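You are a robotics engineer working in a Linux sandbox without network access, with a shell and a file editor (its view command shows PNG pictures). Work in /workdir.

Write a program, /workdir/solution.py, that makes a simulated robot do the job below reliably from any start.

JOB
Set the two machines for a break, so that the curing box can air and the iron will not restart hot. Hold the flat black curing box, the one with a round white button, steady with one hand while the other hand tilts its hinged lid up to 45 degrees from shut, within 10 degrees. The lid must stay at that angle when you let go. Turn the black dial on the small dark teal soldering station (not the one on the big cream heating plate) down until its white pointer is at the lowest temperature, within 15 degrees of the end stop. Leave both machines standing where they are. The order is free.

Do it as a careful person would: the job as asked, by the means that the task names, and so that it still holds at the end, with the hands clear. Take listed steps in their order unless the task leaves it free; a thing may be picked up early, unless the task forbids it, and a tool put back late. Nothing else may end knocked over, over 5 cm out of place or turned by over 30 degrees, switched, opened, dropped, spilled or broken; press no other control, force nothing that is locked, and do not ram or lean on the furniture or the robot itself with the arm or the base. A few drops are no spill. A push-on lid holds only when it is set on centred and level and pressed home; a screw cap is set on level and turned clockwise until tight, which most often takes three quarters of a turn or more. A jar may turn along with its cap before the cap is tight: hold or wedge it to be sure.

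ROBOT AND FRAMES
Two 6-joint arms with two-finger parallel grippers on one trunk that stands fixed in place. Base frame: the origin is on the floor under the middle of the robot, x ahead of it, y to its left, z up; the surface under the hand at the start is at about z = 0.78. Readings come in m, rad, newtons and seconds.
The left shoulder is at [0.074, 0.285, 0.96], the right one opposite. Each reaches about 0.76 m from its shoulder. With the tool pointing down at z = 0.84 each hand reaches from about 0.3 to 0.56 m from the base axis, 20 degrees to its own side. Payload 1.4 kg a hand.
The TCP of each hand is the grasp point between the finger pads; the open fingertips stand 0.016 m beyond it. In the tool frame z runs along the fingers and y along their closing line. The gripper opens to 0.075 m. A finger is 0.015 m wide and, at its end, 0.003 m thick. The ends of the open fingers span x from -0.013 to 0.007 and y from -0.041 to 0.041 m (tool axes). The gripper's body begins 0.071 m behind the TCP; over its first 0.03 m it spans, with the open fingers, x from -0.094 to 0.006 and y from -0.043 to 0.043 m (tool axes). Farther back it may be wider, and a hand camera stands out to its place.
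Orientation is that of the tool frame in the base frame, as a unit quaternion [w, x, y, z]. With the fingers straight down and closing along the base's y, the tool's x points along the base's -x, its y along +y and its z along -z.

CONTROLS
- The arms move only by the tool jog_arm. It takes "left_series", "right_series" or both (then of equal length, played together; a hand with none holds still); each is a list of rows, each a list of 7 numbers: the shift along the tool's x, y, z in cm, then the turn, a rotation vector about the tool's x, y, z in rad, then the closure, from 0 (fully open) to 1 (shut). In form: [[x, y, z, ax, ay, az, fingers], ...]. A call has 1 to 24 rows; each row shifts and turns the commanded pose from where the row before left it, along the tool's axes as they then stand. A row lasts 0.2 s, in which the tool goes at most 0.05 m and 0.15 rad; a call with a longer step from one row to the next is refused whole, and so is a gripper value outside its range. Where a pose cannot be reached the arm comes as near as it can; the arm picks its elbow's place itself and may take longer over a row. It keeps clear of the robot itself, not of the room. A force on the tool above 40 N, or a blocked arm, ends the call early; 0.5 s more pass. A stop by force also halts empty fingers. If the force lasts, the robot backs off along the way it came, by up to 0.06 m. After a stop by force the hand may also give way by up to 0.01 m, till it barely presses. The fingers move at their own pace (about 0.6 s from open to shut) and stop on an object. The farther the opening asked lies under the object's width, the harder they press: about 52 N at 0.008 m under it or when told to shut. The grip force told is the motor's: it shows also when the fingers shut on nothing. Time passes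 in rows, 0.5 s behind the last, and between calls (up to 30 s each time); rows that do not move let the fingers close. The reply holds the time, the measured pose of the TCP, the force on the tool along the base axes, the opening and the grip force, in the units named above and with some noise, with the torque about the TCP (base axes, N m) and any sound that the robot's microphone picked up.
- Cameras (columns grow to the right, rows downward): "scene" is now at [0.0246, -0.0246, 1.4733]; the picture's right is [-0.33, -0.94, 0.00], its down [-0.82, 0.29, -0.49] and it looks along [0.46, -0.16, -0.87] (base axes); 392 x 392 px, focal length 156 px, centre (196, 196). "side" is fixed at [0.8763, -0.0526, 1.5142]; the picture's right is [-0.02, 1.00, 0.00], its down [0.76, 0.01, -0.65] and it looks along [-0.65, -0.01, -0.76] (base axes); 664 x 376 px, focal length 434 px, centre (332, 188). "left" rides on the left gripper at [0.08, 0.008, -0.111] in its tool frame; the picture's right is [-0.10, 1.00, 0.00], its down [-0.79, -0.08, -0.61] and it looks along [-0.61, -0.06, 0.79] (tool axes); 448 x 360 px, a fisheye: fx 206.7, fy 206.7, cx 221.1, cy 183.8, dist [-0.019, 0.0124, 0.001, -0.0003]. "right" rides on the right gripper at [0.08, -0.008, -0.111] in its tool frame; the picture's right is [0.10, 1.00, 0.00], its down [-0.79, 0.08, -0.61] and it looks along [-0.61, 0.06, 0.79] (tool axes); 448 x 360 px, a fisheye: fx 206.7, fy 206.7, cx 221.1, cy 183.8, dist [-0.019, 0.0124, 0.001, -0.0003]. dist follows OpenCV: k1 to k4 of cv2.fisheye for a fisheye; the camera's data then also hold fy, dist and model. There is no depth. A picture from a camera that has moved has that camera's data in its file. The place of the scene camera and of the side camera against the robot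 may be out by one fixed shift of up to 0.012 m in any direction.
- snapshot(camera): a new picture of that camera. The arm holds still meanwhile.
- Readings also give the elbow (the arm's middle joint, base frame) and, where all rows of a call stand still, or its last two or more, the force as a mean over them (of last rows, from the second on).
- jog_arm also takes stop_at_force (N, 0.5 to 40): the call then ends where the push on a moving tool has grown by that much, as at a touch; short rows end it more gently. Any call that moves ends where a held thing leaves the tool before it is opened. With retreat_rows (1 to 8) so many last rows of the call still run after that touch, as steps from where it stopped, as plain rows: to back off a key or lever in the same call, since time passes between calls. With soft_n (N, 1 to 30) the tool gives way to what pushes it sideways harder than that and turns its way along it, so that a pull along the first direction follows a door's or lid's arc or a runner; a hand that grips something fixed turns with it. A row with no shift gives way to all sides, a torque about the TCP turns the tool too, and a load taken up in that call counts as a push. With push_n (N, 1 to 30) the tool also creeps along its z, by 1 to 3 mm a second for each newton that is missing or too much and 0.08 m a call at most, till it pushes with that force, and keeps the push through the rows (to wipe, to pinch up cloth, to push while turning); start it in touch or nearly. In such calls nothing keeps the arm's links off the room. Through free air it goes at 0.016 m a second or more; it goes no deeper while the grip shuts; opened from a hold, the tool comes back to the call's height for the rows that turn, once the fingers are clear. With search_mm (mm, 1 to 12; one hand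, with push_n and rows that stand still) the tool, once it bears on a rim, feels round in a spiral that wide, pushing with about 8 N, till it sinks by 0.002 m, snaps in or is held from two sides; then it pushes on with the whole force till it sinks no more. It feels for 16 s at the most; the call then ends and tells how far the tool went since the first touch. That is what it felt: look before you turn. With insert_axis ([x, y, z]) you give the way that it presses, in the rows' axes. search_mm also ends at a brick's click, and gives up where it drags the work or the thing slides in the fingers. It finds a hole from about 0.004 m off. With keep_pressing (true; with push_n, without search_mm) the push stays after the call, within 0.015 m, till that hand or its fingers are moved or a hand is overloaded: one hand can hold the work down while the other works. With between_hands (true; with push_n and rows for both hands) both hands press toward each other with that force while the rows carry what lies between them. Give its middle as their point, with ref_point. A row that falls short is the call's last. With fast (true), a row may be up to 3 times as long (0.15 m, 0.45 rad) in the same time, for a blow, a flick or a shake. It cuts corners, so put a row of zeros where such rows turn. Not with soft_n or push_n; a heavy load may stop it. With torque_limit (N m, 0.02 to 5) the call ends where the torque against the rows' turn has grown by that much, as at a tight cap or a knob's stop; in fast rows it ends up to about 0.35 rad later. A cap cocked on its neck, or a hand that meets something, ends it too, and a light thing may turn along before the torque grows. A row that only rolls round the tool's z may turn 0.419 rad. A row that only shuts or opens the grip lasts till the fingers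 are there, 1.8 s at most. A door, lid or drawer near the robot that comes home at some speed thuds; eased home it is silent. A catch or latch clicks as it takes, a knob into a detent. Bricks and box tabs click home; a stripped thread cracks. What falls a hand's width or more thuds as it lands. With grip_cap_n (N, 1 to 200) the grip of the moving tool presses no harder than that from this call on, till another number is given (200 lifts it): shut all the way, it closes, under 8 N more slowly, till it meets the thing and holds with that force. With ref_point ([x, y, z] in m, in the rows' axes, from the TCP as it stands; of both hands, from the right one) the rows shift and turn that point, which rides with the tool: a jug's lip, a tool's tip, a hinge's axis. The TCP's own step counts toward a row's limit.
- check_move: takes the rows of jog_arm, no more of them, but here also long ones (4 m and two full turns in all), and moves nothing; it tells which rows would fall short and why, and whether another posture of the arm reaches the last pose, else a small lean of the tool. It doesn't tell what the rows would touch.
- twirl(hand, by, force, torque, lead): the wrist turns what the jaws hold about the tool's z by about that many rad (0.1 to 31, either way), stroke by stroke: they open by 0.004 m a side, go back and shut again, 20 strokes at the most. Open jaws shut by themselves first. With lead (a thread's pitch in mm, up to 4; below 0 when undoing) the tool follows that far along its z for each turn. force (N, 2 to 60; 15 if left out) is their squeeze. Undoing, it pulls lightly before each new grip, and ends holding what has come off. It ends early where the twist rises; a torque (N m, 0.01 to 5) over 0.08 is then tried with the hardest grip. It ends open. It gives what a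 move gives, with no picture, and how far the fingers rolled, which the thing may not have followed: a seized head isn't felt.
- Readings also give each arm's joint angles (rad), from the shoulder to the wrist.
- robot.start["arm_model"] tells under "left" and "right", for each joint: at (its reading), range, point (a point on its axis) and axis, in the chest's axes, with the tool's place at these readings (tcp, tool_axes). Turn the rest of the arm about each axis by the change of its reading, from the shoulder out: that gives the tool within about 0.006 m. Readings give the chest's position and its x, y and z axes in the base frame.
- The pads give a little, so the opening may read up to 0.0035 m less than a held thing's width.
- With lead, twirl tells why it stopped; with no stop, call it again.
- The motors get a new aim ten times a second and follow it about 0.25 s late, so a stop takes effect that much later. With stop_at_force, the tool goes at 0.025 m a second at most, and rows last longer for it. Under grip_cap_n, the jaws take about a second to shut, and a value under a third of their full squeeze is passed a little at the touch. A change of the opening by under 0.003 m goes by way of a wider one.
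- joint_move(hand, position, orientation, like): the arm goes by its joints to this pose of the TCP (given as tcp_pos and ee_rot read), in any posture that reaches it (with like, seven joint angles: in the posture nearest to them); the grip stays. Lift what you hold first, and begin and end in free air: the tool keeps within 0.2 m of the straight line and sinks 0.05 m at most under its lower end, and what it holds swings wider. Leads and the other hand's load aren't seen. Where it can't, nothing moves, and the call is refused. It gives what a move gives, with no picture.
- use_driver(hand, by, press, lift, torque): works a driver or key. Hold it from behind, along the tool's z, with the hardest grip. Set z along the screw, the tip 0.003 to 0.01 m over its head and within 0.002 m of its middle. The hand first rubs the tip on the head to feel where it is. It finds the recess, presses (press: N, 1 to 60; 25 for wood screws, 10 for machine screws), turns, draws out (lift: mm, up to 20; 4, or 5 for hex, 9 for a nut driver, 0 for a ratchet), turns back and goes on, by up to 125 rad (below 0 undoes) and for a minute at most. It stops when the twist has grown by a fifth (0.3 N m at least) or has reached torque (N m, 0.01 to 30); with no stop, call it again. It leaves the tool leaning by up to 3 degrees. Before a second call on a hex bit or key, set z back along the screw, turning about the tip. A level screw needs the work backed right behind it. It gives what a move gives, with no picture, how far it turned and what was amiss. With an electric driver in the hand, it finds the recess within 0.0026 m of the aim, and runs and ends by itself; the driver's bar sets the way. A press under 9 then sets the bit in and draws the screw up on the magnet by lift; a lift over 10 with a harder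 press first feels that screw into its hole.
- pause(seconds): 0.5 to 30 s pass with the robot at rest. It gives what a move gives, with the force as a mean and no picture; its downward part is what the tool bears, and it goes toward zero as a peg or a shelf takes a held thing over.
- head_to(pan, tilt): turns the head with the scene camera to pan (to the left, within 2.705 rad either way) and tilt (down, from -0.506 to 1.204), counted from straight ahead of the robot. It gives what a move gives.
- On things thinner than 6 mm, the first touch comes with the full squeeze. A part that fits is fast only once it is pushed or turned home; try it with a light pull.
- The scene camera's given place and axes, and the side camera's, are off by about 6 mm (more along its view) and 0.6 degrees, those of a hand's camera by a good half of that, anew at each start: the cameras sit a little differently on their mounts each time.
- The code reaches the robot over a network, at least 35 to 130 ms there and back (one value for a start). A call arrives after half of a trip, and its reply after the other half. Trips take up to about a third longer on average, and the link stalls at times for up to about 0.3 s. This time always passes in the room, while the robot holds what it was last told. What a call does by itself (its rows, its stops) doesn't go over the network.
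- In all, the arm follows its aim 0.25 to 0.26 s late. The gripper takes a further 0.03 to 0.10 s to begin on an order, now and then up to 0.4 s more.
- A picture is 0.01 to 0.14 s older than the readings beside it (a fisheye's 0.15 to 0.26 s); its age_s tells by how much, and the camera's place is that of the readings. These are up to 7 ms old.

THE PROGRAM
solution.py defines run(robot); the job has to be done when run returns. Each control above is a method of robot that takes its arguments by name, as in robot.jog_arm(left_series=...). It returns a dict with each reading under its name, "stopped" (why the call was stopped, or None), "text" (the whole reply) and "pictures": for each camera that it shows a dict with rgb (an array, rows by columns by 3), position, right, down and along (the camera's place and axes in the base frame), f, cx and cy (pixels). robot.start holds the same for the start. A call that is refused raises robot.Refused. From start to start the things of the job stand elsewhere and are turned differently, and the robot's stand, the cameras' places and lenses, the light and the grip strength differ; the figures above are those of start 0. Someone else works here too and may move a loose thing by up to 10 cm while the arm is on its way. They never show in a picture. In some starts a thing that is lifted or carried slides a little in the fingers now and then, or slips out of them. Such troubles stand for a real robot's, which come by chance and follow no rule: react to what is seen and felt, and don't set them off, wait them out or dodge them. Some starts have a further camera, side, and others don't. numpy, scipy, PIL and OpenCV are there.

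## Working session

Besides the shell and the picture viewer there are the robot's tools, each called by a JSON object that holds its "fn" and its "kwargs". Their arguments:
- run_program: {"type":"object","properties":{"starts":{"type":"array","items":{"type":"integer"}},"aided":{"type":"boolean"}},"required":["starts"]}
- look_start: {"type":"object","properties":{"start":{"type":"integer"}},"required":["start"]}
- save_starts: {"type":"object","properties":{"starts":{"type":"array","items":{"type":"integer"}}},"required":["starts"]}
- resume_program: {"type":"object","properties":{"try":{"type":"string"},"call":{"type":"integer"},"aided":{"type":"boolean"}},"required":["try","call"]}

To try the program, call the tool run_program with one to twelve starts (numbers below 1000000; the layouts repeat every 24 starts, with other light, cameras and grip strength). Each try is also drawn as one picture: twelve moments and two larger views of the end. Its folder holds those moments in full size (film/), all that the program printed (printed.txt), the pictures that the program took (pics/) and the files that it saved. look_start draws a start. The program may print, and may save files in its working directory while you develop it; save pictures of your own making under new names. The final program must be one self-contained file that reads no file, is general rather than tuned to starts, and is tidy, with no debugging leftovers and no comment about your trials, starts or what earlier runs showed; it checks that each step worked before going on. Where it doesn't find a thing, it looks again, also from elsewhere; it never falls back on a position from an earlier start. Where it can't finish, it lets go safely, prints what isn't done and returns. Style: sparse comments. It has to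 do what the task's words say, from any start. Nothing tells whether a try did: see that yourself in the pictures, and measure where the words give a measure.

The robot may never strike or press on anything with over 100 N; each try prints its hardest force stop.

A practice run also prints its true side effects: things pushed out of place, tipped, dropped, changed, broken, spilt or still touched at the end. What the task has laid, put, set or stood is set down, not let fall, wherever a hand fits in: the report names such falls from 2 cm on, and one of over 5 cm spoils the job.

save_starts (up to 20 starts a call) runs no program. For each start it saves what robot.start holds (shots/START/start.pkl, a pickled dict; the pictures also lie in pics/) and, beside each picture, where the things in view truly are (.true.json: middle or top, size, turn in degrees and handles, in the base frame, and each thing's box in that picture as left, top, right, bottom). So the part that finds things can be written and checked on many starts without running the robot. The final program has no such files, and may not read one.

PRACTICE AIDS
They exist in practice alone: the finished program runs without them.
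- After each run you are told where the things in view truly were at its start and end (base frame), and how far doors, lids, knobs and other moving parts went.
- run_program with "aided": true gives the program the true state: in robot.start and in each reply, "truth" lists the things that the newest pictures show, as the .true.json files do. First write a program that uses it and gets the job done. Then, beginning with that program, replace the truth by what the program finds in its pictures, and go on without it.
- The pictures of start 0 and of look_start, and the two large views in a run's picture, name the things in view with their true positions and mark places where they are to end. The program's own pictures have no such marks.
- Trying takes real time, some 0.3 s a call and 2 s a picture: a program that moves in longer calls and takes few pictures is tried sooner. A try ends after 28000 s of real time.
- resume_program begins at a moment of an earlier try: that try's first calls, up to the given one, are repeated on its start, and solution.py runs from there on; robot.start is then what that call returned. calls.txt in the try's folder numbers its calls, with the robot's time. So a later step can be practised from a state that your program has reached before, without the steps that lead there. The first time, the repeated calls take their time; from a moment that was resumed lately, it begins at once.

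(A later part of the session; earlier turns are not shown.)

```bash
cd /workdir; mkdir -p dev; cat > dev/common.py <<'E'
import pickle,json,glob,numpy as np, cv2
def truth(s):
    T={}
    for f in glob.glob(f'/workdir/shots/{s}/pics/*.true.json'):
        for t in json.load(open(f))['things']:
            T.setdefault(t['name'],t)
            T[t['name']].setdefault('cams',[]).append(f.split('_')[-1].split('.')[0])
    return T
def start(s): return pickle.load(open(f'/workdir/shots/{s}/start.pkl','rb'))
E
cd dev; python -c "
from common import *
for s in range(24):
    T=truth(s); d=start(s)
    print('==',s,list(d['pictures']),d['left_tcp_pos'],d['right_tcp_pos'],d['chest position'],d['head pan, tilt'])
    for n in T:
        if 'curing' in n or 'station' in n or 'dial' in n: print('   ',{k:v for k,v in T[n].items() if k not in('box','moves','shut_open','tilt')})
al=set()
for s in range(24): al|=set(truth(s))
print(al)
"
```

```text
== 0 ['scene', 'right', 'left', 'side'] [0.2728, 0.0235, 0.9999] [0.3262, -0.222, 0.9992] [0.0002, -0.0001, 0.96] [-0.335, 1.058]
    {'name': 'UV curing box', 'centre': [0.544, -0.119, 0.799], 'size': [0.158, 0.092, 0.03], 'yaw': -101.0, 'foot_top_z': [0.784, 0.814], 'cams': ['side', 'scene', 'right', 'left']}
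    {'name': 'curing box lid', 'centre': [0.546, -0.101, 0.819], 'handles': [[0.492, -0.091, 0.82]], 'axis': [0.2, 0.98, 0.0], 'pivot': [0.593, -0.111, 0.819], 'now': -0.0, 'cams': ['side', 'scene', 'right', 'left']}
    {'name': 'temperature dial', 'centre': [0.614, 0.033, 0.839], 'handles': [[0.614, 0.033, 0.842]], 'axis': [0.0, 0.0, -1.0], 'pivot': [0.614, 0.033, 0.828], 'now': 70.0, 'cams': ['side', 'scene', 'right', 'left']}
    {'name': 'heating plate dial', 'centre': [0.355, -0.415, 0.836], 'handles': [[0.355, -0.415, 0.839]], 'axis': [0.0, 0.0, -1.0], 'pivot': [0.355, -0.415, 0.825], 'now': 0.0, 'cams': ['side', 'scene', 'right', 'left']}
    {'name': 'curing box button', 'centre': [0.514, -0.177, 0.815], 'handles': [[0.514, -0.177, 0.818]], 'axis': [0.0, 0.0, -1.0], 'now': -0.0, 'cams': ['side', 'scene', 'right', 'left']}
== 1 ['scene', 'right', 'left', 'side'] [0.2714, 0.0192, 1.0008] [0.3194, -0.2312, 0.9991] [0.0001, 0.0001, 0.96] [-0.253, 0.857]
    {'name': 'UV curing box', 'centre': [0.541, -0.117, 0.799], 'size': [0.158, 0.092, 0.03], 'yaw': -103.0, 'foot_top_z': [0.783, 0.814], 'cams': ['side', 'scene', 'right', 'left']}
    {'name': 'curing box lid', 'centre': [0.544, -0.1, 0.819], 'handles': [[0.49, -0.088, 0.82]], 'axis': [0.23, 0.97, 0.0], 'pivot': [0.589, -0.112, 0.819], 'now': -0.0, 'cams': ['side', 'scene', 'right', 'left']}
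    {'name': 'temperature dial', 'centre': [0.614, 0.033, 0.839], 'handles': [[0.614, 0.033, 0.842]], 'axis': [0.0, 0.0, -1.0], 'pivot': [0.614, 0.033, 0.828], 'now': 70.0, 'cams': ['side', 'scene', 'right', 'left']}
    {'name': 'heating plate dial', 'centre': [0.355, -0.415, 0.836], 'handles': [[0.355, -0.415, 0.839]], 'axis': [0.0, 0.0, -1.0], 'pivot': [0.355, -0.415, 0.825], 'now': 0.0, 'cams': ['side', 'scene', 'right', 'left']}
    {'name': 'curing box button', 'centre': [0.509, -0.174, 0.815], 'handles': [[0.509, -0.174, 0.818]], 'axis': [0.0, 0.0, -1.0], 'now': -0.0, 'cams': ['side', 'scene', 'right', 'left']}
== 2 ['scene', 'right', 'left', 'side'] [0.2716, 0.0118, 1.0012] [0.3058, -0.2466, 1.0327] [0.0, -0.0001, 0.96] [-0.04, 0.97]
    {'name': 'UV curing box', 'centre': [0.414, -0.142, 0.795], 'size': [0.158, 0.092, 0.03], 'yaw': -30.0, 'foot_top_z': [0.78, 0.81], 'cams': ['side', 'scene', 'right', 'left']}
    {'name': 'curing box lid', 'centre': [0.399, -0.134, 0.815], 'handles': [[0.372, -0.181, 0.816]], 'axis': [-0.86, 0.51, 0.0], 'pivot': [0.423, -0.093, 0.815], 'now': -0.0, 'cams': ['side', 'scene', 'right', 'left']}
    {'name': 'temperature dial', 'centre': [0.614, 0.083, 0.839], 'handles': [[0.614, 0.083, 0.842]], 'axis': [0.0, 0.0, -1.0], 'pivot': [0.614, 0.083, 0.828], 'now': 70.0, 'cams': ['side', 'scene', 'right', 'left']}
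    {'name': 'heating plate dial', 'centre': [0.355, -0.365, 0.836], 'handles': [[0.355, -0.365, 0.839]], 'axis': [0.0, 0.0, -1.0], 'pivot': [0.355, -0.365, 0.825], 'now': 0.0, 'cams': ['side', 'scene', 'right', 'left']}
== 3 ['scene', 'right', 'left', 'side'] [0.3087, 0.3773, 0.9991] [0.2736, -0.2835, 0.9986] [0.0001, 0.0001, 0.96] [-0.157, 0.766]
    {'name': 'UV curing box', 'centre': [0.557, -0.047, 0.799], 'size': [0.158, 0.092, 0.03], 'yaw': 1.0, 'foot_top_z': [0.78, 0.818], 'cams': ['side', 'scene', 'right', 'left']}
    {'name': 'curing box lid', 'centre': [0.541, -0.049, 0.82], 'handles': [[0.543, -0.103, 0.821]], 'axis': [-1.0, -0.02, 0.05], 'pivot': [0.541, -0.001, 0.82], 'now': -0.0, 'cams': ['side', 'scene', 'right', 'left']}
    {'name': 'temperature dial', 'centre': [0.614, 0.083, 0.839], 'handles': [[0.614, 0.083, 0.842]], 'axis': [0.0, 0.0, -1.0], 'pivot': [0.614, 0.083, 0.828], 'now': 70.0, 'cams': ['side', 'scene', 'right', 'left']}
    {'name': 'heating plate dial', 'centre': [0.355, -0.365, 0.836], 'handles': [[0.355, -0.365, 0.839]], 'axis': [0.0, 0.0, -1.0], 'pivot': [0.355, -0.365, 0.825], 'now': 0.0, 'cams': ['side', 'scene', 'right', 'left']}
== 4 ['scene', 'right', 'left', 'side'] [0.266, 0.0668, 0.9997] [0.2844, -0.1722, 1.0003] [-0.0002, 0.0001, 0.9599] [-0.038, 0.862]
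    {'name': 'UV curing box', 'centre': [0.526, -0.085, 0.799], 'size': [0.158, 0.092, 0.03], 'yaw': 13.0, 'foot_top_z': [0.784, 0.814], 'cams': ['side', 'scene', 'right', 'left']}
    {'name': 'curing box lid', 'centre': [0.509, -0.09, 0.819], 'handles': [[0.522, -0.143, 0.82]], 'axis': [-0.97, -0.23, 0.0], 'pivot': [0.499, -0.044, 0.819], 'now': -0.0, 'cams': ['side', 'scene', 'right', 'left']}
    {'name': 'temperature dial', 'centre': [0.614, 0.083, 0.839], 'handles': [[0.614, 0.083, 0.842]], 'axis': [0.0, 0.0, -1.0], 'pivot': [0.614, 0.083, 0.828], 'now': 70.0, 'cams': ['side', 'scene', 'right', 'left']}
    {'name': 'heating plate dial', 'centre': [0.355, -0.365, 0.836], 'handles': [[0.355, -0.365, 0.839]], 'axis': [0.0, 0.0, -1.0], 'pivot': [0.355, -0.365, 0.825], 'now': 0.0, 'cams': ['side', 'scene', 'right', 'left']}
== 5 ['scene', 'right', 'left', 'side'] [0.2682, 0.0529, 0.9998] [0.291, -0.1636, 0.9991] [-0.0, 0.0001, 0.96] [0.136, 1.11]
    {'name': 'UV curing box', 'centre': [0.536, -0.058, 0.799], 'size': [0.158, 0.092, 0.03], 'yaw': -171.0, 'foot_top_z': [0.783, 0.815], 'cams': ['side', 'scene', 'right', 'left']}
    {'name': 'curing box lid', 'centre': [0.553, -0.054, 0.819], 'handles': [[0.544, 0.0, 0.82]], 'axis': [0.99, 0.15, 0.01], 'pivot': [0.559, -0.101, 0.819], 'now': -0.0, 'cams': ['side', 'scene', 'right', 'left']}
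    {'name': 'temperature dial', 'centre': [0.614, 0.083, 0.839], 'handles': [[0.614, 0.083, 0.842]], 'axis': [0.0, 0.0, -1.0], 'pivot': [0.614, 0.083, 0.828], 'now': 70.0, 'cams': ['side', 'scene', 'right', 'left']}
    {'name': 'heating plate dial', 'centre': [0.355, -0.365, 0.836], 'handles': [[0.355, -0.365, 0.839]], 'axis': [0.0, 0.0, -1.0], 'pivot': [0.355, -0.365, 0.825], 'now': 0.0, 'cams': ['side', 'scene', 'right', 'left']}
    {'name': 'curing box button', 'centre': [0.471, -0.049, 0.814], 'handles': [[0.471, -0.049, 0.817]], 'axis': [0.01, 0.0, -1.0], 'now': -0.0, 'cams': ['side', 'scene', 'right', 'left']}
== 6 ['scene', 'right', 'left', 'side'] [0.2752, -0.0041, 1.0007] [0.3118, -0.3201, 0.9991] [0.0, -0.0, 0.9601] [-0.18, 0.977]
    {'name': 'UV curing box', 'centre': [0.534, -0.103, 0.799], 'size': [0.158, 0.092, 0.03], 'yaw': -170.0, 'foot_top_z': [0.783, 0.815], 'cams': ['side', 'scene', 'right', 'left']}
    {'name': 'curing box lid', 'centre': [0.551, -0.099, 0.819], 'handles': [[0.541, -0.045, 0.82]], 'axis': [0.99, 0.17, 0.01], 'pivot': [0.558, -0.146, 0.819], 'now': -0.0, 'cams': ['side', 'scene', 'right', 'left']}
    {'name': 'temperature dial', 'centre': [0.614, 0.033, 0.839], 'handles': [[0.614, 0.033, 0.842]], 'axis': [0.0, 0.0, -1.0], 'pivot': [0.614, 0.033, 0.828], 'now': 70.0, 'cams': ['side', 'scene', 'right', 'left']}
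    {'name': 'heating plate dial', 'centre': [0.355, -0.415, 0.836], 'handles': [[0.355, -0.415, 0.839]], 'axis': [0.0, 0.0, -1.0], 'pivot': [0.355, -0.415, 0.825], 'now': 0.0, 'cams': ['side', 'scene', 'right', 'left']}
== 7 ['scene', 'right', 'left', 'side'] [0.3034, 0.1368, 0.9997] [0.2591, -0.0875, 0.9989] [-0.0, -0.0, 0.9601] [0.316, 1.054]
    {'name': 'UV curing box', 'centre': [0.489, -0.019, 0.799], 'size': [0.158, 0.092, 0.03], 'yaw': -106.0, 'foot_top_z': [0.783, 0.814], 'cams': ['side', 'scene', 'right', 'left']}
    {'name': 'curing box lid', 'centre': [0.493, -0.002, 0.819], 'handles': [[0.44, 0.012, 0.82]], 'axis': [0.28, 0.96, 0.0], 'pivot': [0.538, -0.016, 0.819], 'now': -0.0, 'cams': ['side', 'scene', 'right', 'left']}
    {'name': 'temperature dial', 'centre': [0.564, 0.133, 0.839], 'handles': [[0.564, 0.133, 0.842]], 'axis': [0.0, 0.0, -1.0], 'pivot': [0.564, 0.133, 0.828], 'now': 70.0, 'cams': ['side', 'scene', 'right', 'left']}
== 8 ['scene', 'right', 'left', 'side'] [0.2592, 0.0832, 0.9997] [0.2881, -0.1685, 0.9991] [-0.0, 0.0003, 0.9598] [0.117, 0.841]
    {'name': 'UV curing box', 'centre': [0.544, -0.07, 0.799], 'size': [0.158, 0.092, 0.03], 'yaw': -98.0, 'foot_top_z': [0.784, 0.814], 'cams': ['side', 'scene', 'right', 'left']}
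    {'name': 'curing box lid', 'centre': [0.545, -0.052, 0.819], 'handles': [[0.49, -0.046, 0.82]], 'axis': [0.13, 0.99, 0.0], 'pivot': [0.591, -0.06, 0.819], 'now': -0.0, 'cams': ['side', 'scene', 'right', 'left']}
    {'name': 'temperature dial', 'centre': [0.614, 0.083, 0.839], 'handles': [[0.614, 0.083, 0.842]], 'axis': [0.0, 0.0, -1.0], 'pivot': [0.614, 0.083, 0.828], 'now': 70.0, 'cams': ['side', 'scene', 'right', 'left']}
    {'name': 'heating plate dial', 'centre': [0.355, -0.365, 0.836], 'handles': [[0.355, -0.365, 0.839]], 'axis': [0.0, 0.0, -1.0], 'pivot': [0.355, -0.365, 0.825], 'now': 0.0, 'cams': ['side', 'scene', 'right', 'left']}
    {'name': 'curing box button', 'centre': [0.517, -0.13, 0.815], 'handles': [[0.517, -0.13, 0.818]], 'axis': [0.0, 0.0, -1.0], 'now': -0.0, 'cams': ['side', 'scene', 'right', 'left']}
== 9 ['scene', 'right', 'left', 'side'] [0.3023, 0.1382, 0.9995] [0.2998, -0.144, 0.9994] [0.0002, -0.0001, 0.9599] [-0.175, 1.119]
    {'name': 'UV curing box', 'centre': [0.483, -0.002, 0.799], 'size': [0.158, 0.092, 0.03], 'yaw': -171.0, 'foot_top_z': [0.782, 0.816], 'cams': ['side', 'scene', 'right', 'left']}
    {'name': 'curing box lid', 'centre': [0.5, 0.002, 0.819], 'handles': [[0.49, 0.056, 0.82]], 'axis': [0.99, 0.16, 0.02], 'pivot': [0.507, -0.045, 0.819], 'now': -0.0, 'cams': ['side', 'scene', 'right', 'left']}
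    {'name': 'temperature dial', 'centre': [0.564, 0.133, 0.839], 'handles': [[0.564, 0.133, 0.842]], 'axis': [0.0, 0.0, -1.0], 'pivot': [0.564, 0.133, 0.828], 'now': 70.0, 'cams': ['side', 'scene', 'right', 'left']}
    {'name': 'heating plate dial', 'centre': [0.305, -0.315, 0.836], 'handles': [[0.305, -0.315, 0.839]], 'axis': [0.0, 0.0, -1.0], 'pivot': [0.305, -0.315, 0.825], 'now': 0.0, 'cams': ['side', 'scene', 'right', 'left']}
== 10 ['scene', 'right', 'left', 'side'] [0.2607, 0.0843, 0.9993] [0.2834, -0.1759, 0.9991] [0.0, 0.0, 0.9601] [0.101, 1.101]
    {'name': 'UV curing box', 'centre': [0.403, -0.094, 0.795], 'size': [0.158, 0.092, 0.03], 'yaw': -53.0, 'foot_top_z': [0.78, 0.81], 'cams': ['side', 'scene', 'right', 'left']}
    {'name': 'curing box lid', 'centre': [0.392, -0.081, 0.815], 'handles': [[0.349, -0.115, 0.816]], 'axis': [-0.61, 0.8, 0.0], 'pivot': [0.43, -0.053, 0.815], 'now': -0.0, 'cams': ['side', 'scene', 'right', 'left']}
    {'name': 'temperature dial', 'centre': [0.614, 0.083, 0.839], 'handles': [[0.614, 0.083, 0.842]], 'axis': [0.0, 0.0, -1.0], 'pivot': [0.614, 0.083, 0.828], 'now': 70.0, 'cams': ['side', 'scene', 'right', 'left']}
    {'name': 'curing box button', 'centre': [0.427, -0.155, 0.811], 'handles': [[0.427, -0.155, 0.814]], 'axis': [0.0, 0.0, -1.0], 'now': -0.0, 'cams': ['side', 'scene', 'right', 'left']}
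    {'name': 'heating plate dial', 'centre': [0.355, -0.365, 0.836], 'handles': [[0.355, -0.365, 0.839]], 'axis': [0.0, 0.0, -1.0], 'pivot': [0.355, -0.365, 0.825], 'now': 0.0, 'cams': ['side', 'scene', 'right', 'left']}
== 11 ['scene', 'right', 'left', 'side'] [0.2706, 0.0426, 1.0002] [0.2941, -0.2606, 0.9989] [0.0, 0.0001, 0.96] [-0.291, 1.105]
    {'name': 'UV curing box', 'centre': [0.549, -0.069, 0.799], 'size': [0.158, 0.092, 0.03], 'yaw': -67.0, 'foot_top_z': [0.783, 0.814], 'cams': ['side', 'scene', 'right', 'left']}
    {'name': 'curing box lid', 'centre': [0.541, -0.053, 0.819], 'handles': [[0.491, -0.075, 0.82]], 'axis': [-0.39, 0.92, 0.0], 'pivot': [0.585, -0.036, 0.819], 'now': -0.0, 'cams': ['side', 'scene', 'right', 'left']}
    {'name': 'temperature dial', 'centre': [0.614, 0.083, 0.839], 'handles': [[0.614, 0.083, 0.842]], 'axis': [0.0, 0.0, -1.0], 'pivot': [0.614, 0.083, 0.828], 'now': 70.0, 'cams': ['side', 'scene', 'right', 'left']}
    {'name': 'heating plate dial', 'centre': [0.355, -0.365, 0.836], 'handles': [[0.355, -0.365, 0.839]], 'axis': [0.0, 0.0, -1.0], 'pivot': [0.355, -0.365, 0.825], 'now': 0.0, 'cams': ['side', 'scene', 'right', 'left']}
== 12 ['scene', 'right', 'left', 'side'] [0.272, 0.0237, 1.0] [0.3183, -0.2858, 0.9991] [-0.0001, 0.0, 0.96] [-0.148, 0.909]
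    {'name': 'UV curing box', 'centre': [0.544, -0.123, 0.799], 'size': [0.158, 0.092, 0.03], 'yaw': -93.0, 'foot_top_z': [0.784, 0.814], 'cams': ['side', 'scene', 'right', 'left']}
    {'name': 'curing box lid', 'centre': [0.544, -0.105, 0.819], 'handles': [[0.49, -0.103, 0.82]], 'axis': [0.06, 1.0, 0.0], 'pivot': [0.591, -0.109, 0.819], 'now': -0.0, 'cams': ['side', 'scene', 'right', 'left']}
    {'name': 'temperature dial', 'centre': [0.614, 0.034, 0.839], 'handles': [[0.614, 0.034, 0.842]], 'axis': [0.0, 0.0, -1.0], 'pivot': [0.614, 0.034, 0.828], 'now': 70.0, 'cams': ['side', 'scene', 'right', 'left']}
    {'name': 'heating plate dial', 'centre': [0.355, -0.415, 0.836], 'handles': [[0.355, -0.415, 0.839]], 'axis': [0.0, 0.0, -1.0], 'pivot': [0.355, -0.415, 0.825], 'now': 0.0, 'cams': ['side', 'scene', 'right', 'left']}
== 13 ['scene', 'right', 'left', 'side'] [0.2433, 0.3127, 0.8752] [0.2464, -0.314, 0.8778] [-0.0019, -0.008, 0.9601] [1.014, 1.075]
    {'name': 'UV curing box', 'centre': [0.357, 0.335, 0.799], 'size': [0.158, 0.092, 0.03], 'yaw': -87.0, 'foot_top_z': [0.783, 0.814], 'cams': ['side', 'scene', 'right', 'left']}
    {'name': 'curing box lid', 'centre': [0.355, 0.353, 0.819], 'handles': [[0.3, 0.348, 0.82]], 'axis': [-0.06, 1.0, 0.0], 'pivot': [0.402, 0.355, 0.819], 'now': -0.0, 'cams': ['side', 'scene', 'right', 'left']}
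    {'name': 'temperature dial', 'centre': [0.305, 0.492, 0.839], 'handles': [[0.305, 0.492, 0.842]], 'axis': [0.0, 0.0, -1.0], 'pivot': [0.305, 0.492, 0.828], 'now': 70.0, 'cams': ['side', 'scene', 'right', 'left']}
    {'name': 'curing box button', 'centre': [0.343, 0.271, 0.814], 'handles': [[0.343, 0.271, 0.817]], 'axis': [0.0, 0.0, -1.0], 'now': -0.0, 'cams': ['side', 'scene', 'right', 'left']}
    {'name': 'soldering station switch', 'centre': [0.335, 0.45, 0.83], 'handles': [[0.335, 0.45, 0.834]], 'axis': [-0.71, 0.71, 0.0], 'pivot': [0.336, 0.451, 0.828], 'now': -12.0, 'cams': ['side', 'scene', 'right', 'left']}
    {'name': 'soldering station', 'centre': [0.322, 0.484, 0.804], 'size': [0.11, 0.085, 0.048], 'yaw': -45.0, 'foot_top_z': [0.78, 0.828], 'cams': ['side', 'scene', 'right', 'left']}
== 14 ['scene', 'right', 'left', 'side'] [0.263, 0.0755, 0.9994] [0.302, -0.1505, 1.0023] [-0.0001, -0.0002, 0.9601] [-0.265, 0.787]
    {'name': 'UV curing box', 'centre': [0.516, -0.073, 0.799], 'size': [0.158, 0.092, 0.03], 'yaw': 4.0, 'foot_top_z': [0.784, 0.814], 'cams': ['side', 'scene', 'right', 'left']}
    {'name': 'curing box lid', 'centre': [0.499, -0.075, 0.819], 'handles': [[0.504, -0.13, 0.82]], 'axis': [-1.0, -0.07, 0.0], 'pivot': [0.496, -0.028, 0.819], 'now': -0.0, 'cams': ['side', 'scene', 'right', 'left']}
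    {'name': 'temperature dial', 'centre': [0.614, 0.083, 0.839], 'handles': [[0.614, 0.083, 0.842]], 'axis': [0.0, 0.0, -1.0], 'pivot': [0.614, 0.083, 0.828], 'now': 70.0, 'cams': ['side', 'scene', 'right', 'left']}
    {'name': 'heating plate dial', 'centre': [0.355, -0.365, 0.836], 'handles': [[0.355, -0.365, 0.839]], 'axis': [0.0, 0.0, -1.0], 'pivot': [0.355, -0.365, 0.825], 'now': 0.0, 'cams': ['side', 'scene', 'right', 'left']}
== 15 ['scene', 'right', 'left', 'side'] [0.2715, -0.0037, 1.0011] [0.3112, -0.296, 0.999] [-0.0001, -0.0, 0.9599] [0.031, 0.932]
    {'name': 'UV curing box', 'centre': [0.363, -0.148, 0.795], 'size': [0.158, 0.092, 0.03], 'yaw': -21.0, 'foot_top_z': [0.78, 0.81], 'cams': ['side', 'scene', 'right', 'left']}
    {'name': 'curing box lid', 'centre': [0.346, -0.143, 0.815], 'handles': [[0.327, -0.194, 0.816]], 'axis': [-0.93, 0.36, 0.0], 'pivot': [0.363, -0.099, 0.815], 'now': -0.0, 'cams': ['side', 'scene', 'right', 'left']}
    {'name': 'temperature dial', 'centre': [0.564, 0.033, 0.839], 'handles': [[0.564, 0.033, 0.842]], 'axis': [0.0, 0.0, -1.0], 'pivot': [0.564, 0.033, 0.828], 'now': 70.0, 'cams': ['side', 'scene', 'right', 'left']}
    {'name': 'heating plate dial', 'centre': [0.305, -0.415, 0.836], 'handles': [[0.305, -0.415, 0.839]], 'axis': [0.0, 0.0, -1.0], 'pivot': [0.305, -0.415, 0.825], 'now': 0.0, 'cams': ['side', 'scene', 'right', 'left']}
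    {'name': 'curing box button', 'centre': [0.415, -0.187, 0.811], 'handles': [[0.415, -0.187, 0.814]], 'axis': [0.0, 0.0, -1.0], 'now': -0.0, 'cams': ['side', 'scene', 'right', 'left']}
== 16 ['scene', 'right', 'left', 'side'] [0.2867, 0.4239, 0.9971] [0.2809, -0.18, 0.999] [0.0002, 0.0, 0.9599] [0.187, 0.902]
    {'name': 'UV curing box', 'centre': [0.491, -0.019, 0.799], 'size': [0.158, 0.092, 0.03], 'yaw': -104.0, 'foot_top_z': [0.783, 0.814], 'cams': ['side', 'scene', 'right', 'left']}
    {'name': 'curing box lid', 'centre': [0.494, -0.001, 0.819], 'handles': [[0.441, 0.011, 0.82]], 'axis': [0.23, 0.97, 0.0], 'pivot': [0.54, -0.013, 0.819], 'now': -0.0, 'cams': ['side', 'scene', 'right', 'left']}
    {'name': 'temperature dial', 'centre': [0.564, 0.133, 0.839], 'handles': [[0.564, 0.133, 0.842]], 'axis': [0.0, 0.0, -1.0], 'pivot': [0.564, 0.133, 0.828], 'now': 70.0, 'cams': ['side', 'scene', 'right', 'left']}
    {'name': 'heating plate dial', 'centre': [0.305, -0.315, 0.836], 'handles': [[0.305, -0.315, 0.839]], 'axis': [0.0, 0.0, -1.0], 'pivot': [0.305, -0.315, 0.825], 'now': 0.0, 'cams': ['side', 'scene', 'right', 'left']}
== 17 ['scene', 'right', 'left', 'side'] [0.2651, 0.062, 1.0006] [0.313, -0.2392, 1.0322] [0.0001, -0.0, 0.96] [-0.204, 1.047]
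    {'name': 'UV curing box', 'centre': [0.541, -0.118, 0.799], 'size': [0.158, 0.092, 0.03], 'yaw': -115.0, 'foot_top_z': [0.783, 0.814], 'cams': ['side', 'scene', 'right', 'left']}
    {'name': 'curing box lid', 'centre': [0.547, -0.102, 0.819], 'handles': [[0.497, -0.079, 0.82]], 'axis': [0.42, 0.91, 0.0], 'pivot': [0.59, -0.122, 0.819], 'now': -0.0, 'cams': ['side', 'scene', 'right', 'left']}
    {'name': 'temperature dial', 'centre': [0.614, 0.033, 0.839], 'handles': [[0.614, 0.033, 0.842]], 'axis': [0.0, 0.0, -1.0], 'pivot': [0.614, 0.033, 0.828], 'now': 70.0, 'cams': ['side', 'scene', 'right', 'left']}
    {'name': 'heating plate dial', 'centre': [0.355, -0.415, 0.836], 'handles': [[0.355, -0.415, 0.839]], 'axis': [0.0, 0.0, -1.0], 'pivot': [0.355, -0.415, 0.825], 'now': 0.0, 'cams': ['side', 'scene', 'right', 'left']}
    {'name': 'curing box button', 'centre': [0.498, -0.167, 0.815], 'handles': [[0.498, -0.167, 0.818]], 'axis': [0.0, 0.0, -1.0], 'now': -0.0, 'cams': ['side', 'scene', 'right', 'left']}
== 18 ['scene', 'right', 'left', 'side'] [0.3039, 0.1403, 0.9994] [0.2881, -0.1667, 0.9993] [-0.0, -0.0002, 0.9601] [0.208, 1.063]
    {'name': 'UV curing box', 'centre': [0.46, -0.039, 0.799], 'size': [0.158, 0.092, 0.03], 'yaw': -8.0, 'foot_top_z': [0.783, 0.814], 'cams': ['side', 'scene', 'right', 'left']}
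    {'name': 'curing box lid', 'centre': [0.442, -0.037, 0.819], 'handles': [[0.436, -0.092, 0.819]], 'axis': [-0.99, 0.13, 0.0], 'pivot': [0.45, 0.009, 0.819], 'now': -0.0, 'cams': ['side', 'scene', 'right', 'left']}
    {'name': 'temperature dial', 'centre': [0.564, 0.133, 0.839], 'handles': [[0.564, 0.133, 0.842]], 'axis': [0.0, 0.0, -1.0], 'pivot': [0.564, 0.133, 0.828], 'now': 70.0, 'cams': ['side', 'scene', 'right', 'left']}
    {'name': 'heating plate dial', 'centre': [0.305, -0.315, 0.836], 'handles': [[0.305, -0.315, 0.839]], 'axis': [0.0, 0.0, -1.0], 'pivot': [0.305, -0.315, 0.825], 'now': 0.0, 'cams': ['side', 'scene', 'right', 'left']}
== 19 ['scene', 'right', 'left', 'side'] [0.2706, 0.0425, 0.9997] [0.2973, -0.2578, 1.0247] [0.0, -0.0001, 0.9598] [-0.152, 0.942]
    {'name': 'UV curing box', 'centre': [0.41, -0.122, 0.795], 'size': [0.158, 0.092, 0.03], 'yaw': -42.0, 'foot_top_z': [0.78, 0.81], 'cams': ['side', 'scene', 'right', 'left']}
    {'name': 'curing box lid', 'centre': [0.397, -0.111, 0.815], 'handles': [[0.36, -0.153, 0.816]], 'axis': [-0.74, 0.67, 0.0], 'pivot': [0.429, -0.077, 0.815], 'now': -0.0, 'cams': ['side', 'scene', 'right', 'left']}
    {'name': 'temperature dial', 'centre': [0.614, 0.083, 0.839], 'handles': [[0.614, 0.083, 0.842]], 'axis': [0.0, 0.0, -1.0], 'pivot': [0.614, 0.083, 0.828], 'now': 70.0, 'cams': ['side', 'scene', 'right', 'left']}
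    {'name': 'heating plate dial', 'centre': [0.355, -0.365, 0.836], 'handles': [[0.355, -0.365, 0.839]], 'axis': [0.0, 0.0, -1.0], 'pivot': [0.355, -0.365, 0.825], 'now': 0.0, 'cams': ['side', 'scene', 'right', 'left']}
    {'name': 'curing box button', 'centre': [0.445, -0.178, 0.811], 'handles': [[0.445, -0.178, 0.814]], 'axis': [0.0, 0.0, -1.0], 'now': -0.0, 'cams': ['side', 'scene', 'right', 'left']}
== 20 ['scene', 'right', 'left', 'side'] [0.2555, 0.0937, 0.9994] [0.2871, -0.1696, 0.999] [-0.0, -0.0001, 0.96] [-0.014, 1.159]
    {'name': 'UV curing box', 'centre': [0.489, -0.021, 0.799], 'size': [0.158, 0.092, 0.03], 'yaw': -115.0, 'foot_top_z': [0.783, 0.814], 'cams': ['side', 'scene', 'right', 'left']}
    {'name': 'curing box lid', 'centre': [0.496, -0.004, 0.819], 'handles': [[0.446, 0.018, 0.82]], 'axis': [0.43, 0.91, 0.0], 'pivot': [0.538, -0.025, 0.819], 'now': -0.0, 'cams': ['side', 'scene', 'right', 'left']}
    {'name': 'temperature dial', 'centre': [0.564, 0.133, 0.839], 'handles': [[0.564, 0.133, 0.842]], 'axis': [0.0, 0.0, -1.0], 'pivot': [0.564, 0.133, 0.828], 'now': 70.0, 'cams': ['side', 'scene', 'right', 'left']}
    {'name': 'heating plate dial', 'centre': [0.305, -0.315, 0.836], 'handles': [[0.305, -0.315, 0.839]], 'axis': [0.0, 0.0, -1.0], 'pivot': [0.305, -0.315, 0.825], 'now': 0.0, 'cams': ['side', 'scene', 'right', 'left']}
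    {'name': 'curing box button', 'centre': [0.446, -0.07, 0.814], 'handles': [[0.446, -0.07, 0.817]], 'axis': [0.0, 0.0, -1.0], 'now': -0.0, 'cams': ['side', 'scene', 'right', 'left']}
== 21 ['scene', 'right', 'left', 'side'] [0.2731, 0.0204, 1.0] [0.3016, -0.2533, 0.999] [-0.0001, -0.0, 0.9599] [-0.023, 1.114]
    {'name': 'UV curing box', 'centre': [0.538, -0.068, 0.799], 'size': [0.158, 0.092, 0.03], 'yaw': -106.0, 'foot_top_z': [0.783, 0.814], 'cams': ['side', 'scene', 'right', 'left']}
    {'name': 'curing box lid', 'centre': [0.542, -0.051, 0.819], 'handles': [[0.489, -0.037, 0.82]], 'axis': [0.27, 0.96, 0.0], 'pivot': [0.587, -0.065, 0.819], 'now': -0.0, 'cams': ['side', 'scene', 'right', 'left']}
    {'name': 'temperature dial', 'centre': [0.614, 0.083, 0.839], 'handles': [[0.614, 0.083, 0.842]], 'axis': [0.0, 0.0, -1.0], 'pivot': [0.614, 0.083, 0.828], 'now': 70.0, 'cams': ['side', 'scene', 'right', 'left']}
    {'name': 'heating plate dial', 'centre': [0.355, -0.365, 0.836], 'handles': [[0.355, -0.365, 0.839]], 'axis': [0.0, 0.0, -1.0], 'pivot': [0.355, -0.365, 0.825], 'now': 0.0, 'cams': ['side', 'scene', 'right', 'left']}
    {'name': 'curing box button', 'centre': [0.504, -0.124, 0.814], 'handles': [[0.504, -0.124, 0.817]], 'axis': [0.0, 0.0, -1.0], 'now': -0.0, 'cams': ['side', 'scene', 'right', 'left']}
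== 22 ['scene', 'right', 'left', 'side'] [0.2701, 0.0441, 0.9999] [0.3241, -0.2242, 0.9992] [-0.0001, -0.0, 0.9601] [0.147, 1.061]
    {'name': 'UV curing box', 'centre': [0.553, -0.069, 0.799], 'size': [0.158, 0.092, 0.03], 'yaw': -64.0, 'foot_top_z': [0.783, 0.814], 'cams': ['side', 'scene', 'right', 'left']}
    {'name': 'curing box lid', 'centre': [0.545, -0.054, 0.819], 'handles': [[0.496, -0.079, 0.82]], 'axis': [-0.44, 0.9, 0.0], 'pivot': [0.587, -0.034, 0.819], 'now': -0.0, 'cams': ['side', 'scene', 'right', 'left']}
    {'name': 'temperature dial', 'centre': [0.614, 0.083, 0.839], 'handles': [[0.614, 0.083, 0.842]], 'axis': [0.0, 0.0, -1.0], 'pivot': [0.614, 0.083, 0.828], 'now': 70.0, 'cams': ['side', 'scene', 'right', 'left']}
    {'name': 'heating plate dial', 'centre': [0.355, -0.365, 0.836], 'handles': [[0.355, -0.365, 0.839]], 'axis': [0.0, 0.0, -1.0], 'pivot': [0.355, -0.365, 0.825], 'now': 0.0, 'cams': ['side', 'scene', 'right', 'left']}
== 23 ['scene', 'right', 'left', 'side'] [0.2642, 0.0648, 1.0003] [0.3005, -0.1428, 0.9995] [0.0, -0.0001, 0.96] [-0.124, 1.1]
    {'name': 'UV curing box', 'centre': [0.476, 0.004, 0.799], 'size': [0.158, 0.092, 0.03], 'yaw': -144.0, 'foot_top_z': [0.782, 0.816], 'cams': ['side', 'scene', 'right', 'left']}
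    {'name': 'curing box lid', 'centre': [0.489, 0.015, 0.819], 'handles': [[0.456, 0.059, 0.82]], 'axis': [0.81, 0.59, 0.02], 'pivot': [0.516, -0.024, 0.82], 'now': -0.0, 'cams': ['side', 'scene', 'right', 'left']}
    {'name': 'temperature dial', 'centre': [0.572, 0.14, 0.839], 'handles': [[0.572, 0.14, 0.842]], 'axis': [0.0, 0.0, -1.0], 'pivot': [0.572, 0.14, 0.828], 'now': 70.0, 'cams': ['side', 'scene', 'right', 'left']}
    {'name': 'heating plate dial', 'centre': [0.305, -0.315, 0.836], 'handles': [[0.305, -0.315, 0.839]], 'axis': [0.0, 0.0, -1.0], 'pivot': [0.305, -0.315, 0.825], 'now': 0.0, 'cams': ['side', 'scene', 'right', 'left']}
    {'name': 'curing box button', 'centre': [0.415, -0.019, 0.813], 'handles': [[0.415, -0.019, 0.816]], 'axis': [0.03, 0.0, -1.0], 'now': -0.0, 'cams': ['side', 'scene', 'right', 'left']}
{'red supply lead', 'flat file', 'phone back cover', 'heating plate switch', 'tan supply lead', 'scorched rubber block', 'middle mat lid', 'heating plate dial', 'curing box lid', 'small black phone', 'fan rotor', 'wide rubber offcut', 'red soldering pad', 'copper heat spreader', 'charging port', 'white supply lead', 'temperature dial', 'paper warranty label', 'curing box button', 'right mat lid', 'screen heating plate', 'beige supply lead', 'soldering iron cord', 'tweezers arm', 'UV curing box', 'SIM card holder', 'tin heat shield', 'soldering station switch', 'red precision screwdriver', 'curved tweezers', 'spare part pack', 'soldering station', 'long rubber block', 'left mat lid', 'charging board', 'small lithium cell', 'soldering iron', 'loudspeaker module', 'blue phone mainboard'}
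```

```bash
cd /workdir/dev; mkdir -p out; python -c "
from common import *
for k in range(4):
    ims=[]
    for s in range(6*k,6*k+6):
        im=start(s)['pictures']['side']['rgb'][:,:,::-1].copy()
        im=cv2.resize(im,(664,376))
        cv2.putText(im,str(s),(5,25),0,0.9,(0,255,255),2)
        ims.append(im)
    cv2.imwrite(f'out/side{k}.png',np.vstack([np.hstack(ims[i:i+2]) for i in (0,2,4)]))
for s in range(24): print(s,{k:(v['rgb'].shape,v['f'],v.get('model')) for k,v in start(s)['pictures'].items()})
"
```

```text
0 {'scene': ((392, 392, 3), 156.1, None), 'right': ((360, 448, 3), 206.7, 'fisheye'), 'left': ((360, 448, 3), 206.7, 'fisheye'), 'side': ((376, 664, 3), 433.5, None)}
1 {'scene': ((392, 392, 3), 179.9, None), 'right': ((360, 448, 3), 206.7, 'fisheye'), 'left': ((360, 448, 3), 206.7, 'fisheye'), 'side': ((376, 664, 3), 416.2, None)}
2 {'scene': ((392, 392, 3), 176.7, None), 'right': ((360, 448, 3), 206.7, 'fisheye'), 'left': ((360, 448, 3), 206.7, 'fisheye'), 'side': ((376, 664, 3), 516.5, None)}
3 {'scene': ((392, 392, 3), 191.7, None), 'right': ((360, 448, 3), 206.7, 'fisheye'), 'left': ((360, 448, 3), 206.7, 'fisheye'), 'side': ((376, 664, 3), 516.5, None)}
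4 {'scene': ((392, 392, 3), 169.9, None), 'right': ((360, 448, 3), 206.7, 'fisheye'), 'left': ((360, 448, 3), 206.7, 'fisheye'), 'side': ((376, 664, 3), 504.9, None)}
5 {'scene': ((392, 392, 3), 194.5, None), 'right': ((360, 448, 3), 206.7, 'fisheye'), 'left': ((360, 448, 3), 206.7, 'fisheye'), 'side': ((376, 664, 3), 456.0, None)}
6 {'scene': ((392, 392, 3), 182.6, None), 'right': ((360, 448, 3), 206.7, 'fisheye'), 'left': ((360, 448, 3), 206.7, 'fisheye'), 'side': ((376, 664, 3), 482.8, None)}
7 {'scene': ((392, 392, 3), 153.6, None), 'right': ((360, 448, 3), 206.7, 'fisheye'), 'left': ((360, 448, 3), 206.7, 'fisheye'), 'side': ((376, 664, 3), 516.5, None)}
8 {'scene': ((392, 392, 3), 167.2, None), 'right': ((360, 448, 3), 206.7, 'fisheye'), 'left': ((360, 448, 3), 206.7, 'fisheye'), 'side': ((376, 664, 3), 439.0, None)}
9 {'scene': ((392, 392, 3), 150.5, None), 'right': ((360, 448, 3), 206.7, 'fisheye'), 'left': ((360, 448, 3), 206.7, 'fisheye'), 'side': ((376, 664, 3), 452.7, None)}
10 {'scene': ((392, 392, 3), 178.9, None), 'right': ((360, 448, 3), 206.7, 'fisheye'), 'left': ((360, 448, 3), 206.7, 'fisheye'), 'side': ((376, 664, 3), 406.8, None)}
11 {'scene': ((392, 392, 3), 173.9, None), 'right': ((360, 448, 3), 206.7, 'fisheye'), 'left': ((360, 448, 3), 206.7, 'fisheye'), 'side': ((376, 664, 3), 428.7, None)}
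12 {'scene': ((392, 392, 3), 183.0, None), 'right': ((360, 448, 3), 206.7, 'fisheye'), 'left': ((360, 448, 3), 206.7, 'fisheye'), 'side': ((376, 664, 3), 431.0, None)}
13 {'scene': ((392, 392, 3), 187.5, None), 'right': ((360, 448, 3), 206.7, 'fisheye'), 'left': ((360, 448, 3), 206.7, 'fisheye'), 'side': ((376, 664, 3), 516.5, None)}
14 {'scene': ((392, 392, 3), 146.6, None), 'right': ((360, 448, 3), 206.7, 'fisheye'), 'left': ((360, 448, 3), 206.7, 'fisheye'), 'side': ((376, 664, 3), 474.7, None)}
15 {'scene': ((392, 392, 3), 173.3, None), 'right': ((360, 448, 3), 206.7, 'fisheye'), 'left': ((360, 448, 3), 206.7, 'fisheye'), 'side': ((376, 664, 3), 477.8, None)}
16 {'scene': ((392, 392, 3), 175.6, None), 'right': ((360, 448, 3), 206.7, 'fisheye'), 'left': ((360, 448, 3), 206.7, 'fisheye'), 'side': ((376, 664, 3), 516.5, None)}
17 {'scene': ((392, 392, 3), 188.3, None), 'right': ((360, 448, 3), 206.7, 'fisheye'), 'left': ((360, 448, 3), 206.7, 'fisheye'), 'side': ((376, 664, 3), 421.4, None)}
18 {'scene': ((392, 392, 3), 157.8, None), 'right': ((360, 448, 3), 206.7, 'fisheye'), 'left': ((360, 448, 3), 206.7, 'fisheye'), 'side': ((376, 664, 3), 462.9, None)}
19 {'scene': ((392, 392, 3), 197.6, None), 'right': ((360, 448, 3), 206.7, 'fisheye'), 'left': ((360, 448, 3), 206.7, 'fisheye'), 'side': ((376, 664, 3), 473.4, None)}
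20 {'scene': ((392, 392, 3), 160.5, None), 'right': ((360, 448, 3), 206.7, 'fisheye'), 'left': ((360, 448, 3), 206.7, 'fisheye'), 'side': ((376, 664, 3), 516.5, None)}
21 {'scene': ((392, 392, 3), 184.5, None), 'right': ((360, 448, 3), 206.7, 'fisheye'), 'left': ((360, 448, 3), 206.7, 'fisheye'), 'side': ((376, 664, 3), 414.8, None)}
22 {'scene': ((392, 392, 3), 152.6, None), 'right': ((360, 448, 3), 206.7, 'fisheye'), 'left': ((360, 448, 3), 206.7, 'fisheye'), 'side': ((376, 664, 3), 428.6, None)}
23 {'scene': ((392, 392, 3), 203.6, None), 'right': ((360, 448, 3), 206.7, 'fisheye'), 'left': ((360, 448, 3), 206.7, 'fisheye'), 'side': ((376, 664, 3), 386.6, None)}
```

View /workdir/dev/out/side0.png

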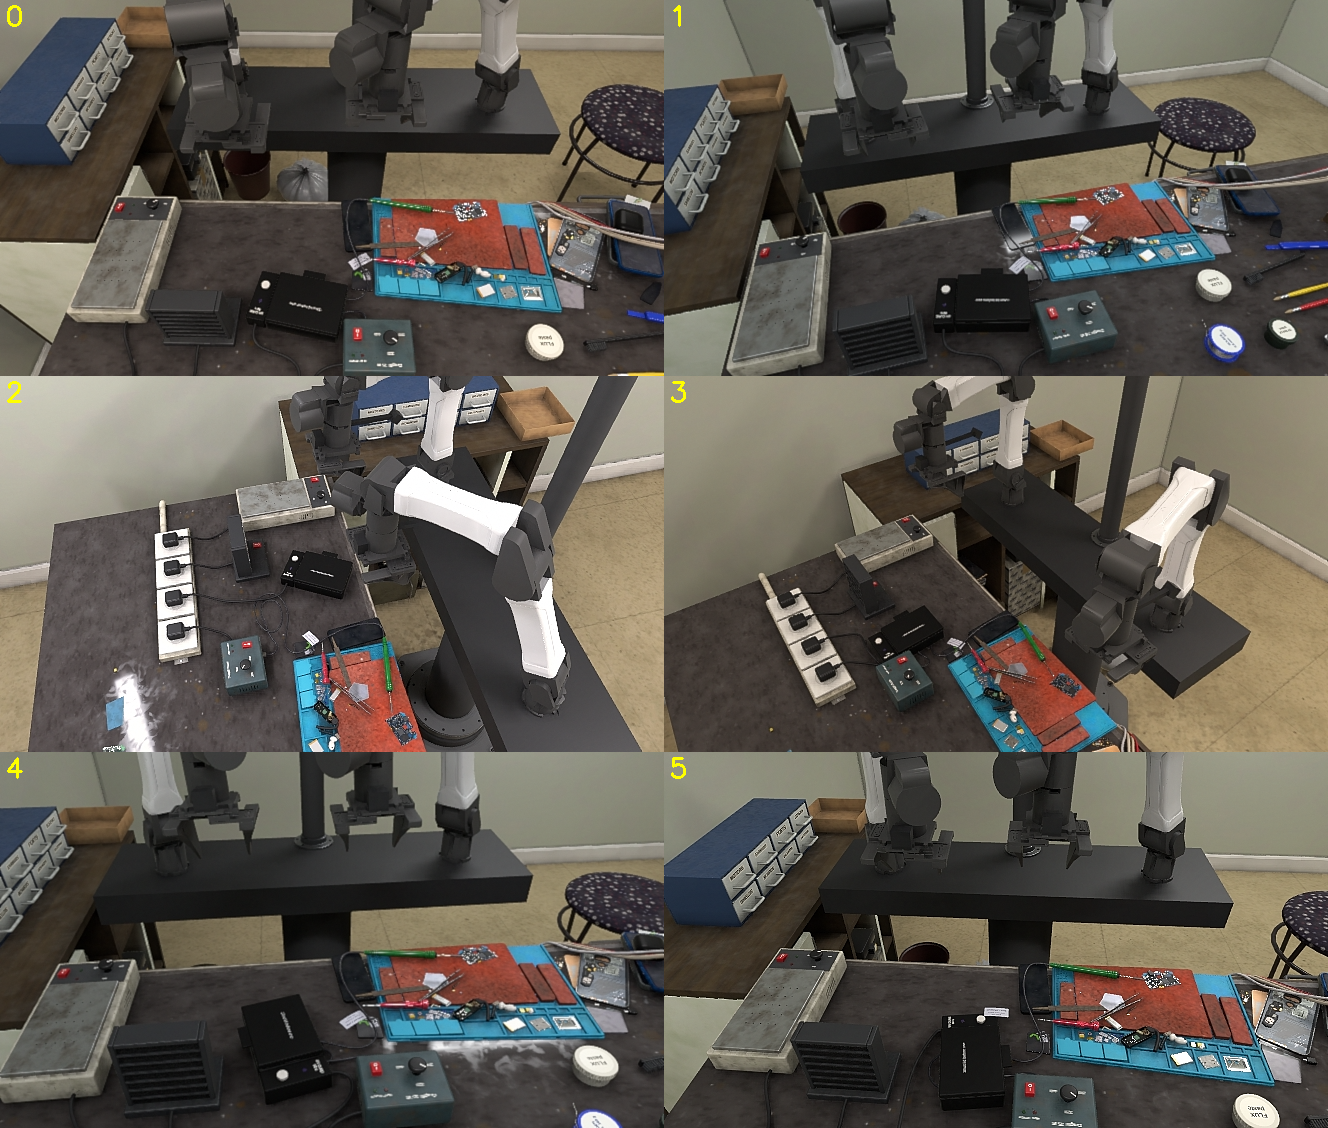

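View /workdir/dev/out/side2.png

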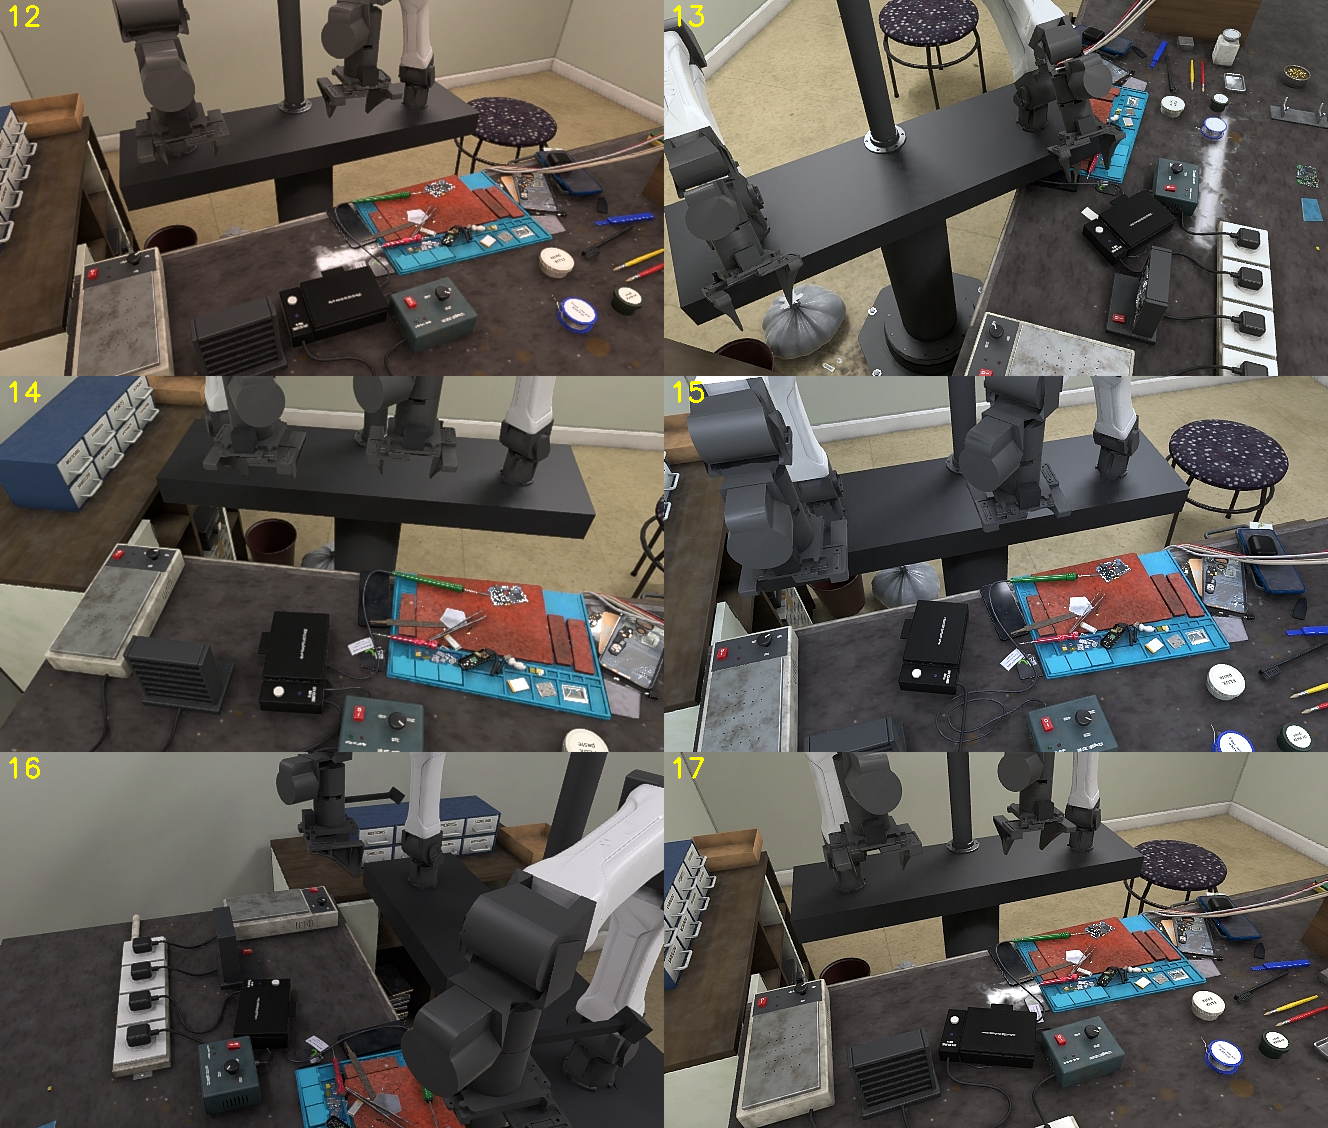

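```bash
cd /workdir/dev; cat >> common.py <<'E'
def project(c,P):
    P=np.asarray(P,float)
    R=np.array([c['right'],c['down'],c['along']],float)
    q=(P-np.asarray(c['position']))@R.T
    if c.get('model')=='fisheye':
        r=np.hypot(q[...,0],q[...,1]); th=np.arctan2(r,q[...,2]); k=c['dist']
        td=th*(1+k[0]*th**2+k[1]*th**4+k[2]*th**6+k[3]*th**8)
        s=td/np.maximum(r,1e-9)
        return np.stack([c['cx']+c['f']*q[...,0]*s,c['cy']+c['fy']*q[...,1]*s],-1)
    z=np.maximum(q[...,2],1e-6)
    return np.stack([c['cx']+c['f']*q[...,0]/z,c['cy']+c['f']*q[...,1]/z],-1)
def ortho(c,cx,cy,z,half,res,img=None):
    n=int(2*half/res)
    u=(np.arange(n)-n/2+.5)*res
    X=cx-u[:,None]+0*u[None,:]; Y=cy-u[None,:]+0*u[:,None]
    uv=project(c,np.stack([X,Y,0*X+z],-1)).astype(np.float32)
    return cv2.remap(c['rgb'] if img is None else img,uv[...,0]-.5,uv[...,1]-.5,cv2.INTER_CUBIC)
def gam(im,g=0.55): return (255*(im/255.)**g).astype(np.uint8)
def grid(ims,n):
    while len(ims)%n: ims=ims+[np.zeros_like(ims[0])]
    return np.vstack([np.hstack(ims[i:i+n]) for i in range(0,len(ims),n)])
E
python -c "
from common import *
ims=[]
for s in range(24):
    T=truth(s); b=T['UV curing box']['centre']
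    im=gam(ortho(start(s)['pictures']['side'],b[0],b[1],0.815,0.2,0.0016))[:,:,::-1].copy()
    cv2.putText(im,f'{s} {b[0]:.2f} {b[1]:.2f}',(5,18),0,0.5,(0,255,255),1)
    ims.append(im)
cv2.imwrite('out/ortho.png',grid(ims,6))
ims=[]
for s in (0,13,14,15,2,5):
    T=truth(s); b=T['UV curing box']['centre']; c=start(s)['pictures']['side']
    u,v=project(c,b)
    im=cv2.warpAffine(c['rgb'],np.array([[3.5,0,250-3.5*u],[0,3.5,220-3.5*v]]),(500,440),flags=cv2.INTER_CUBIC)
    ims.append(gam(im,.5)[:,:,::-1])
cv2.imwrite('out/zoom.png',grid(ims,3))
"
```

```text
(no output)
```

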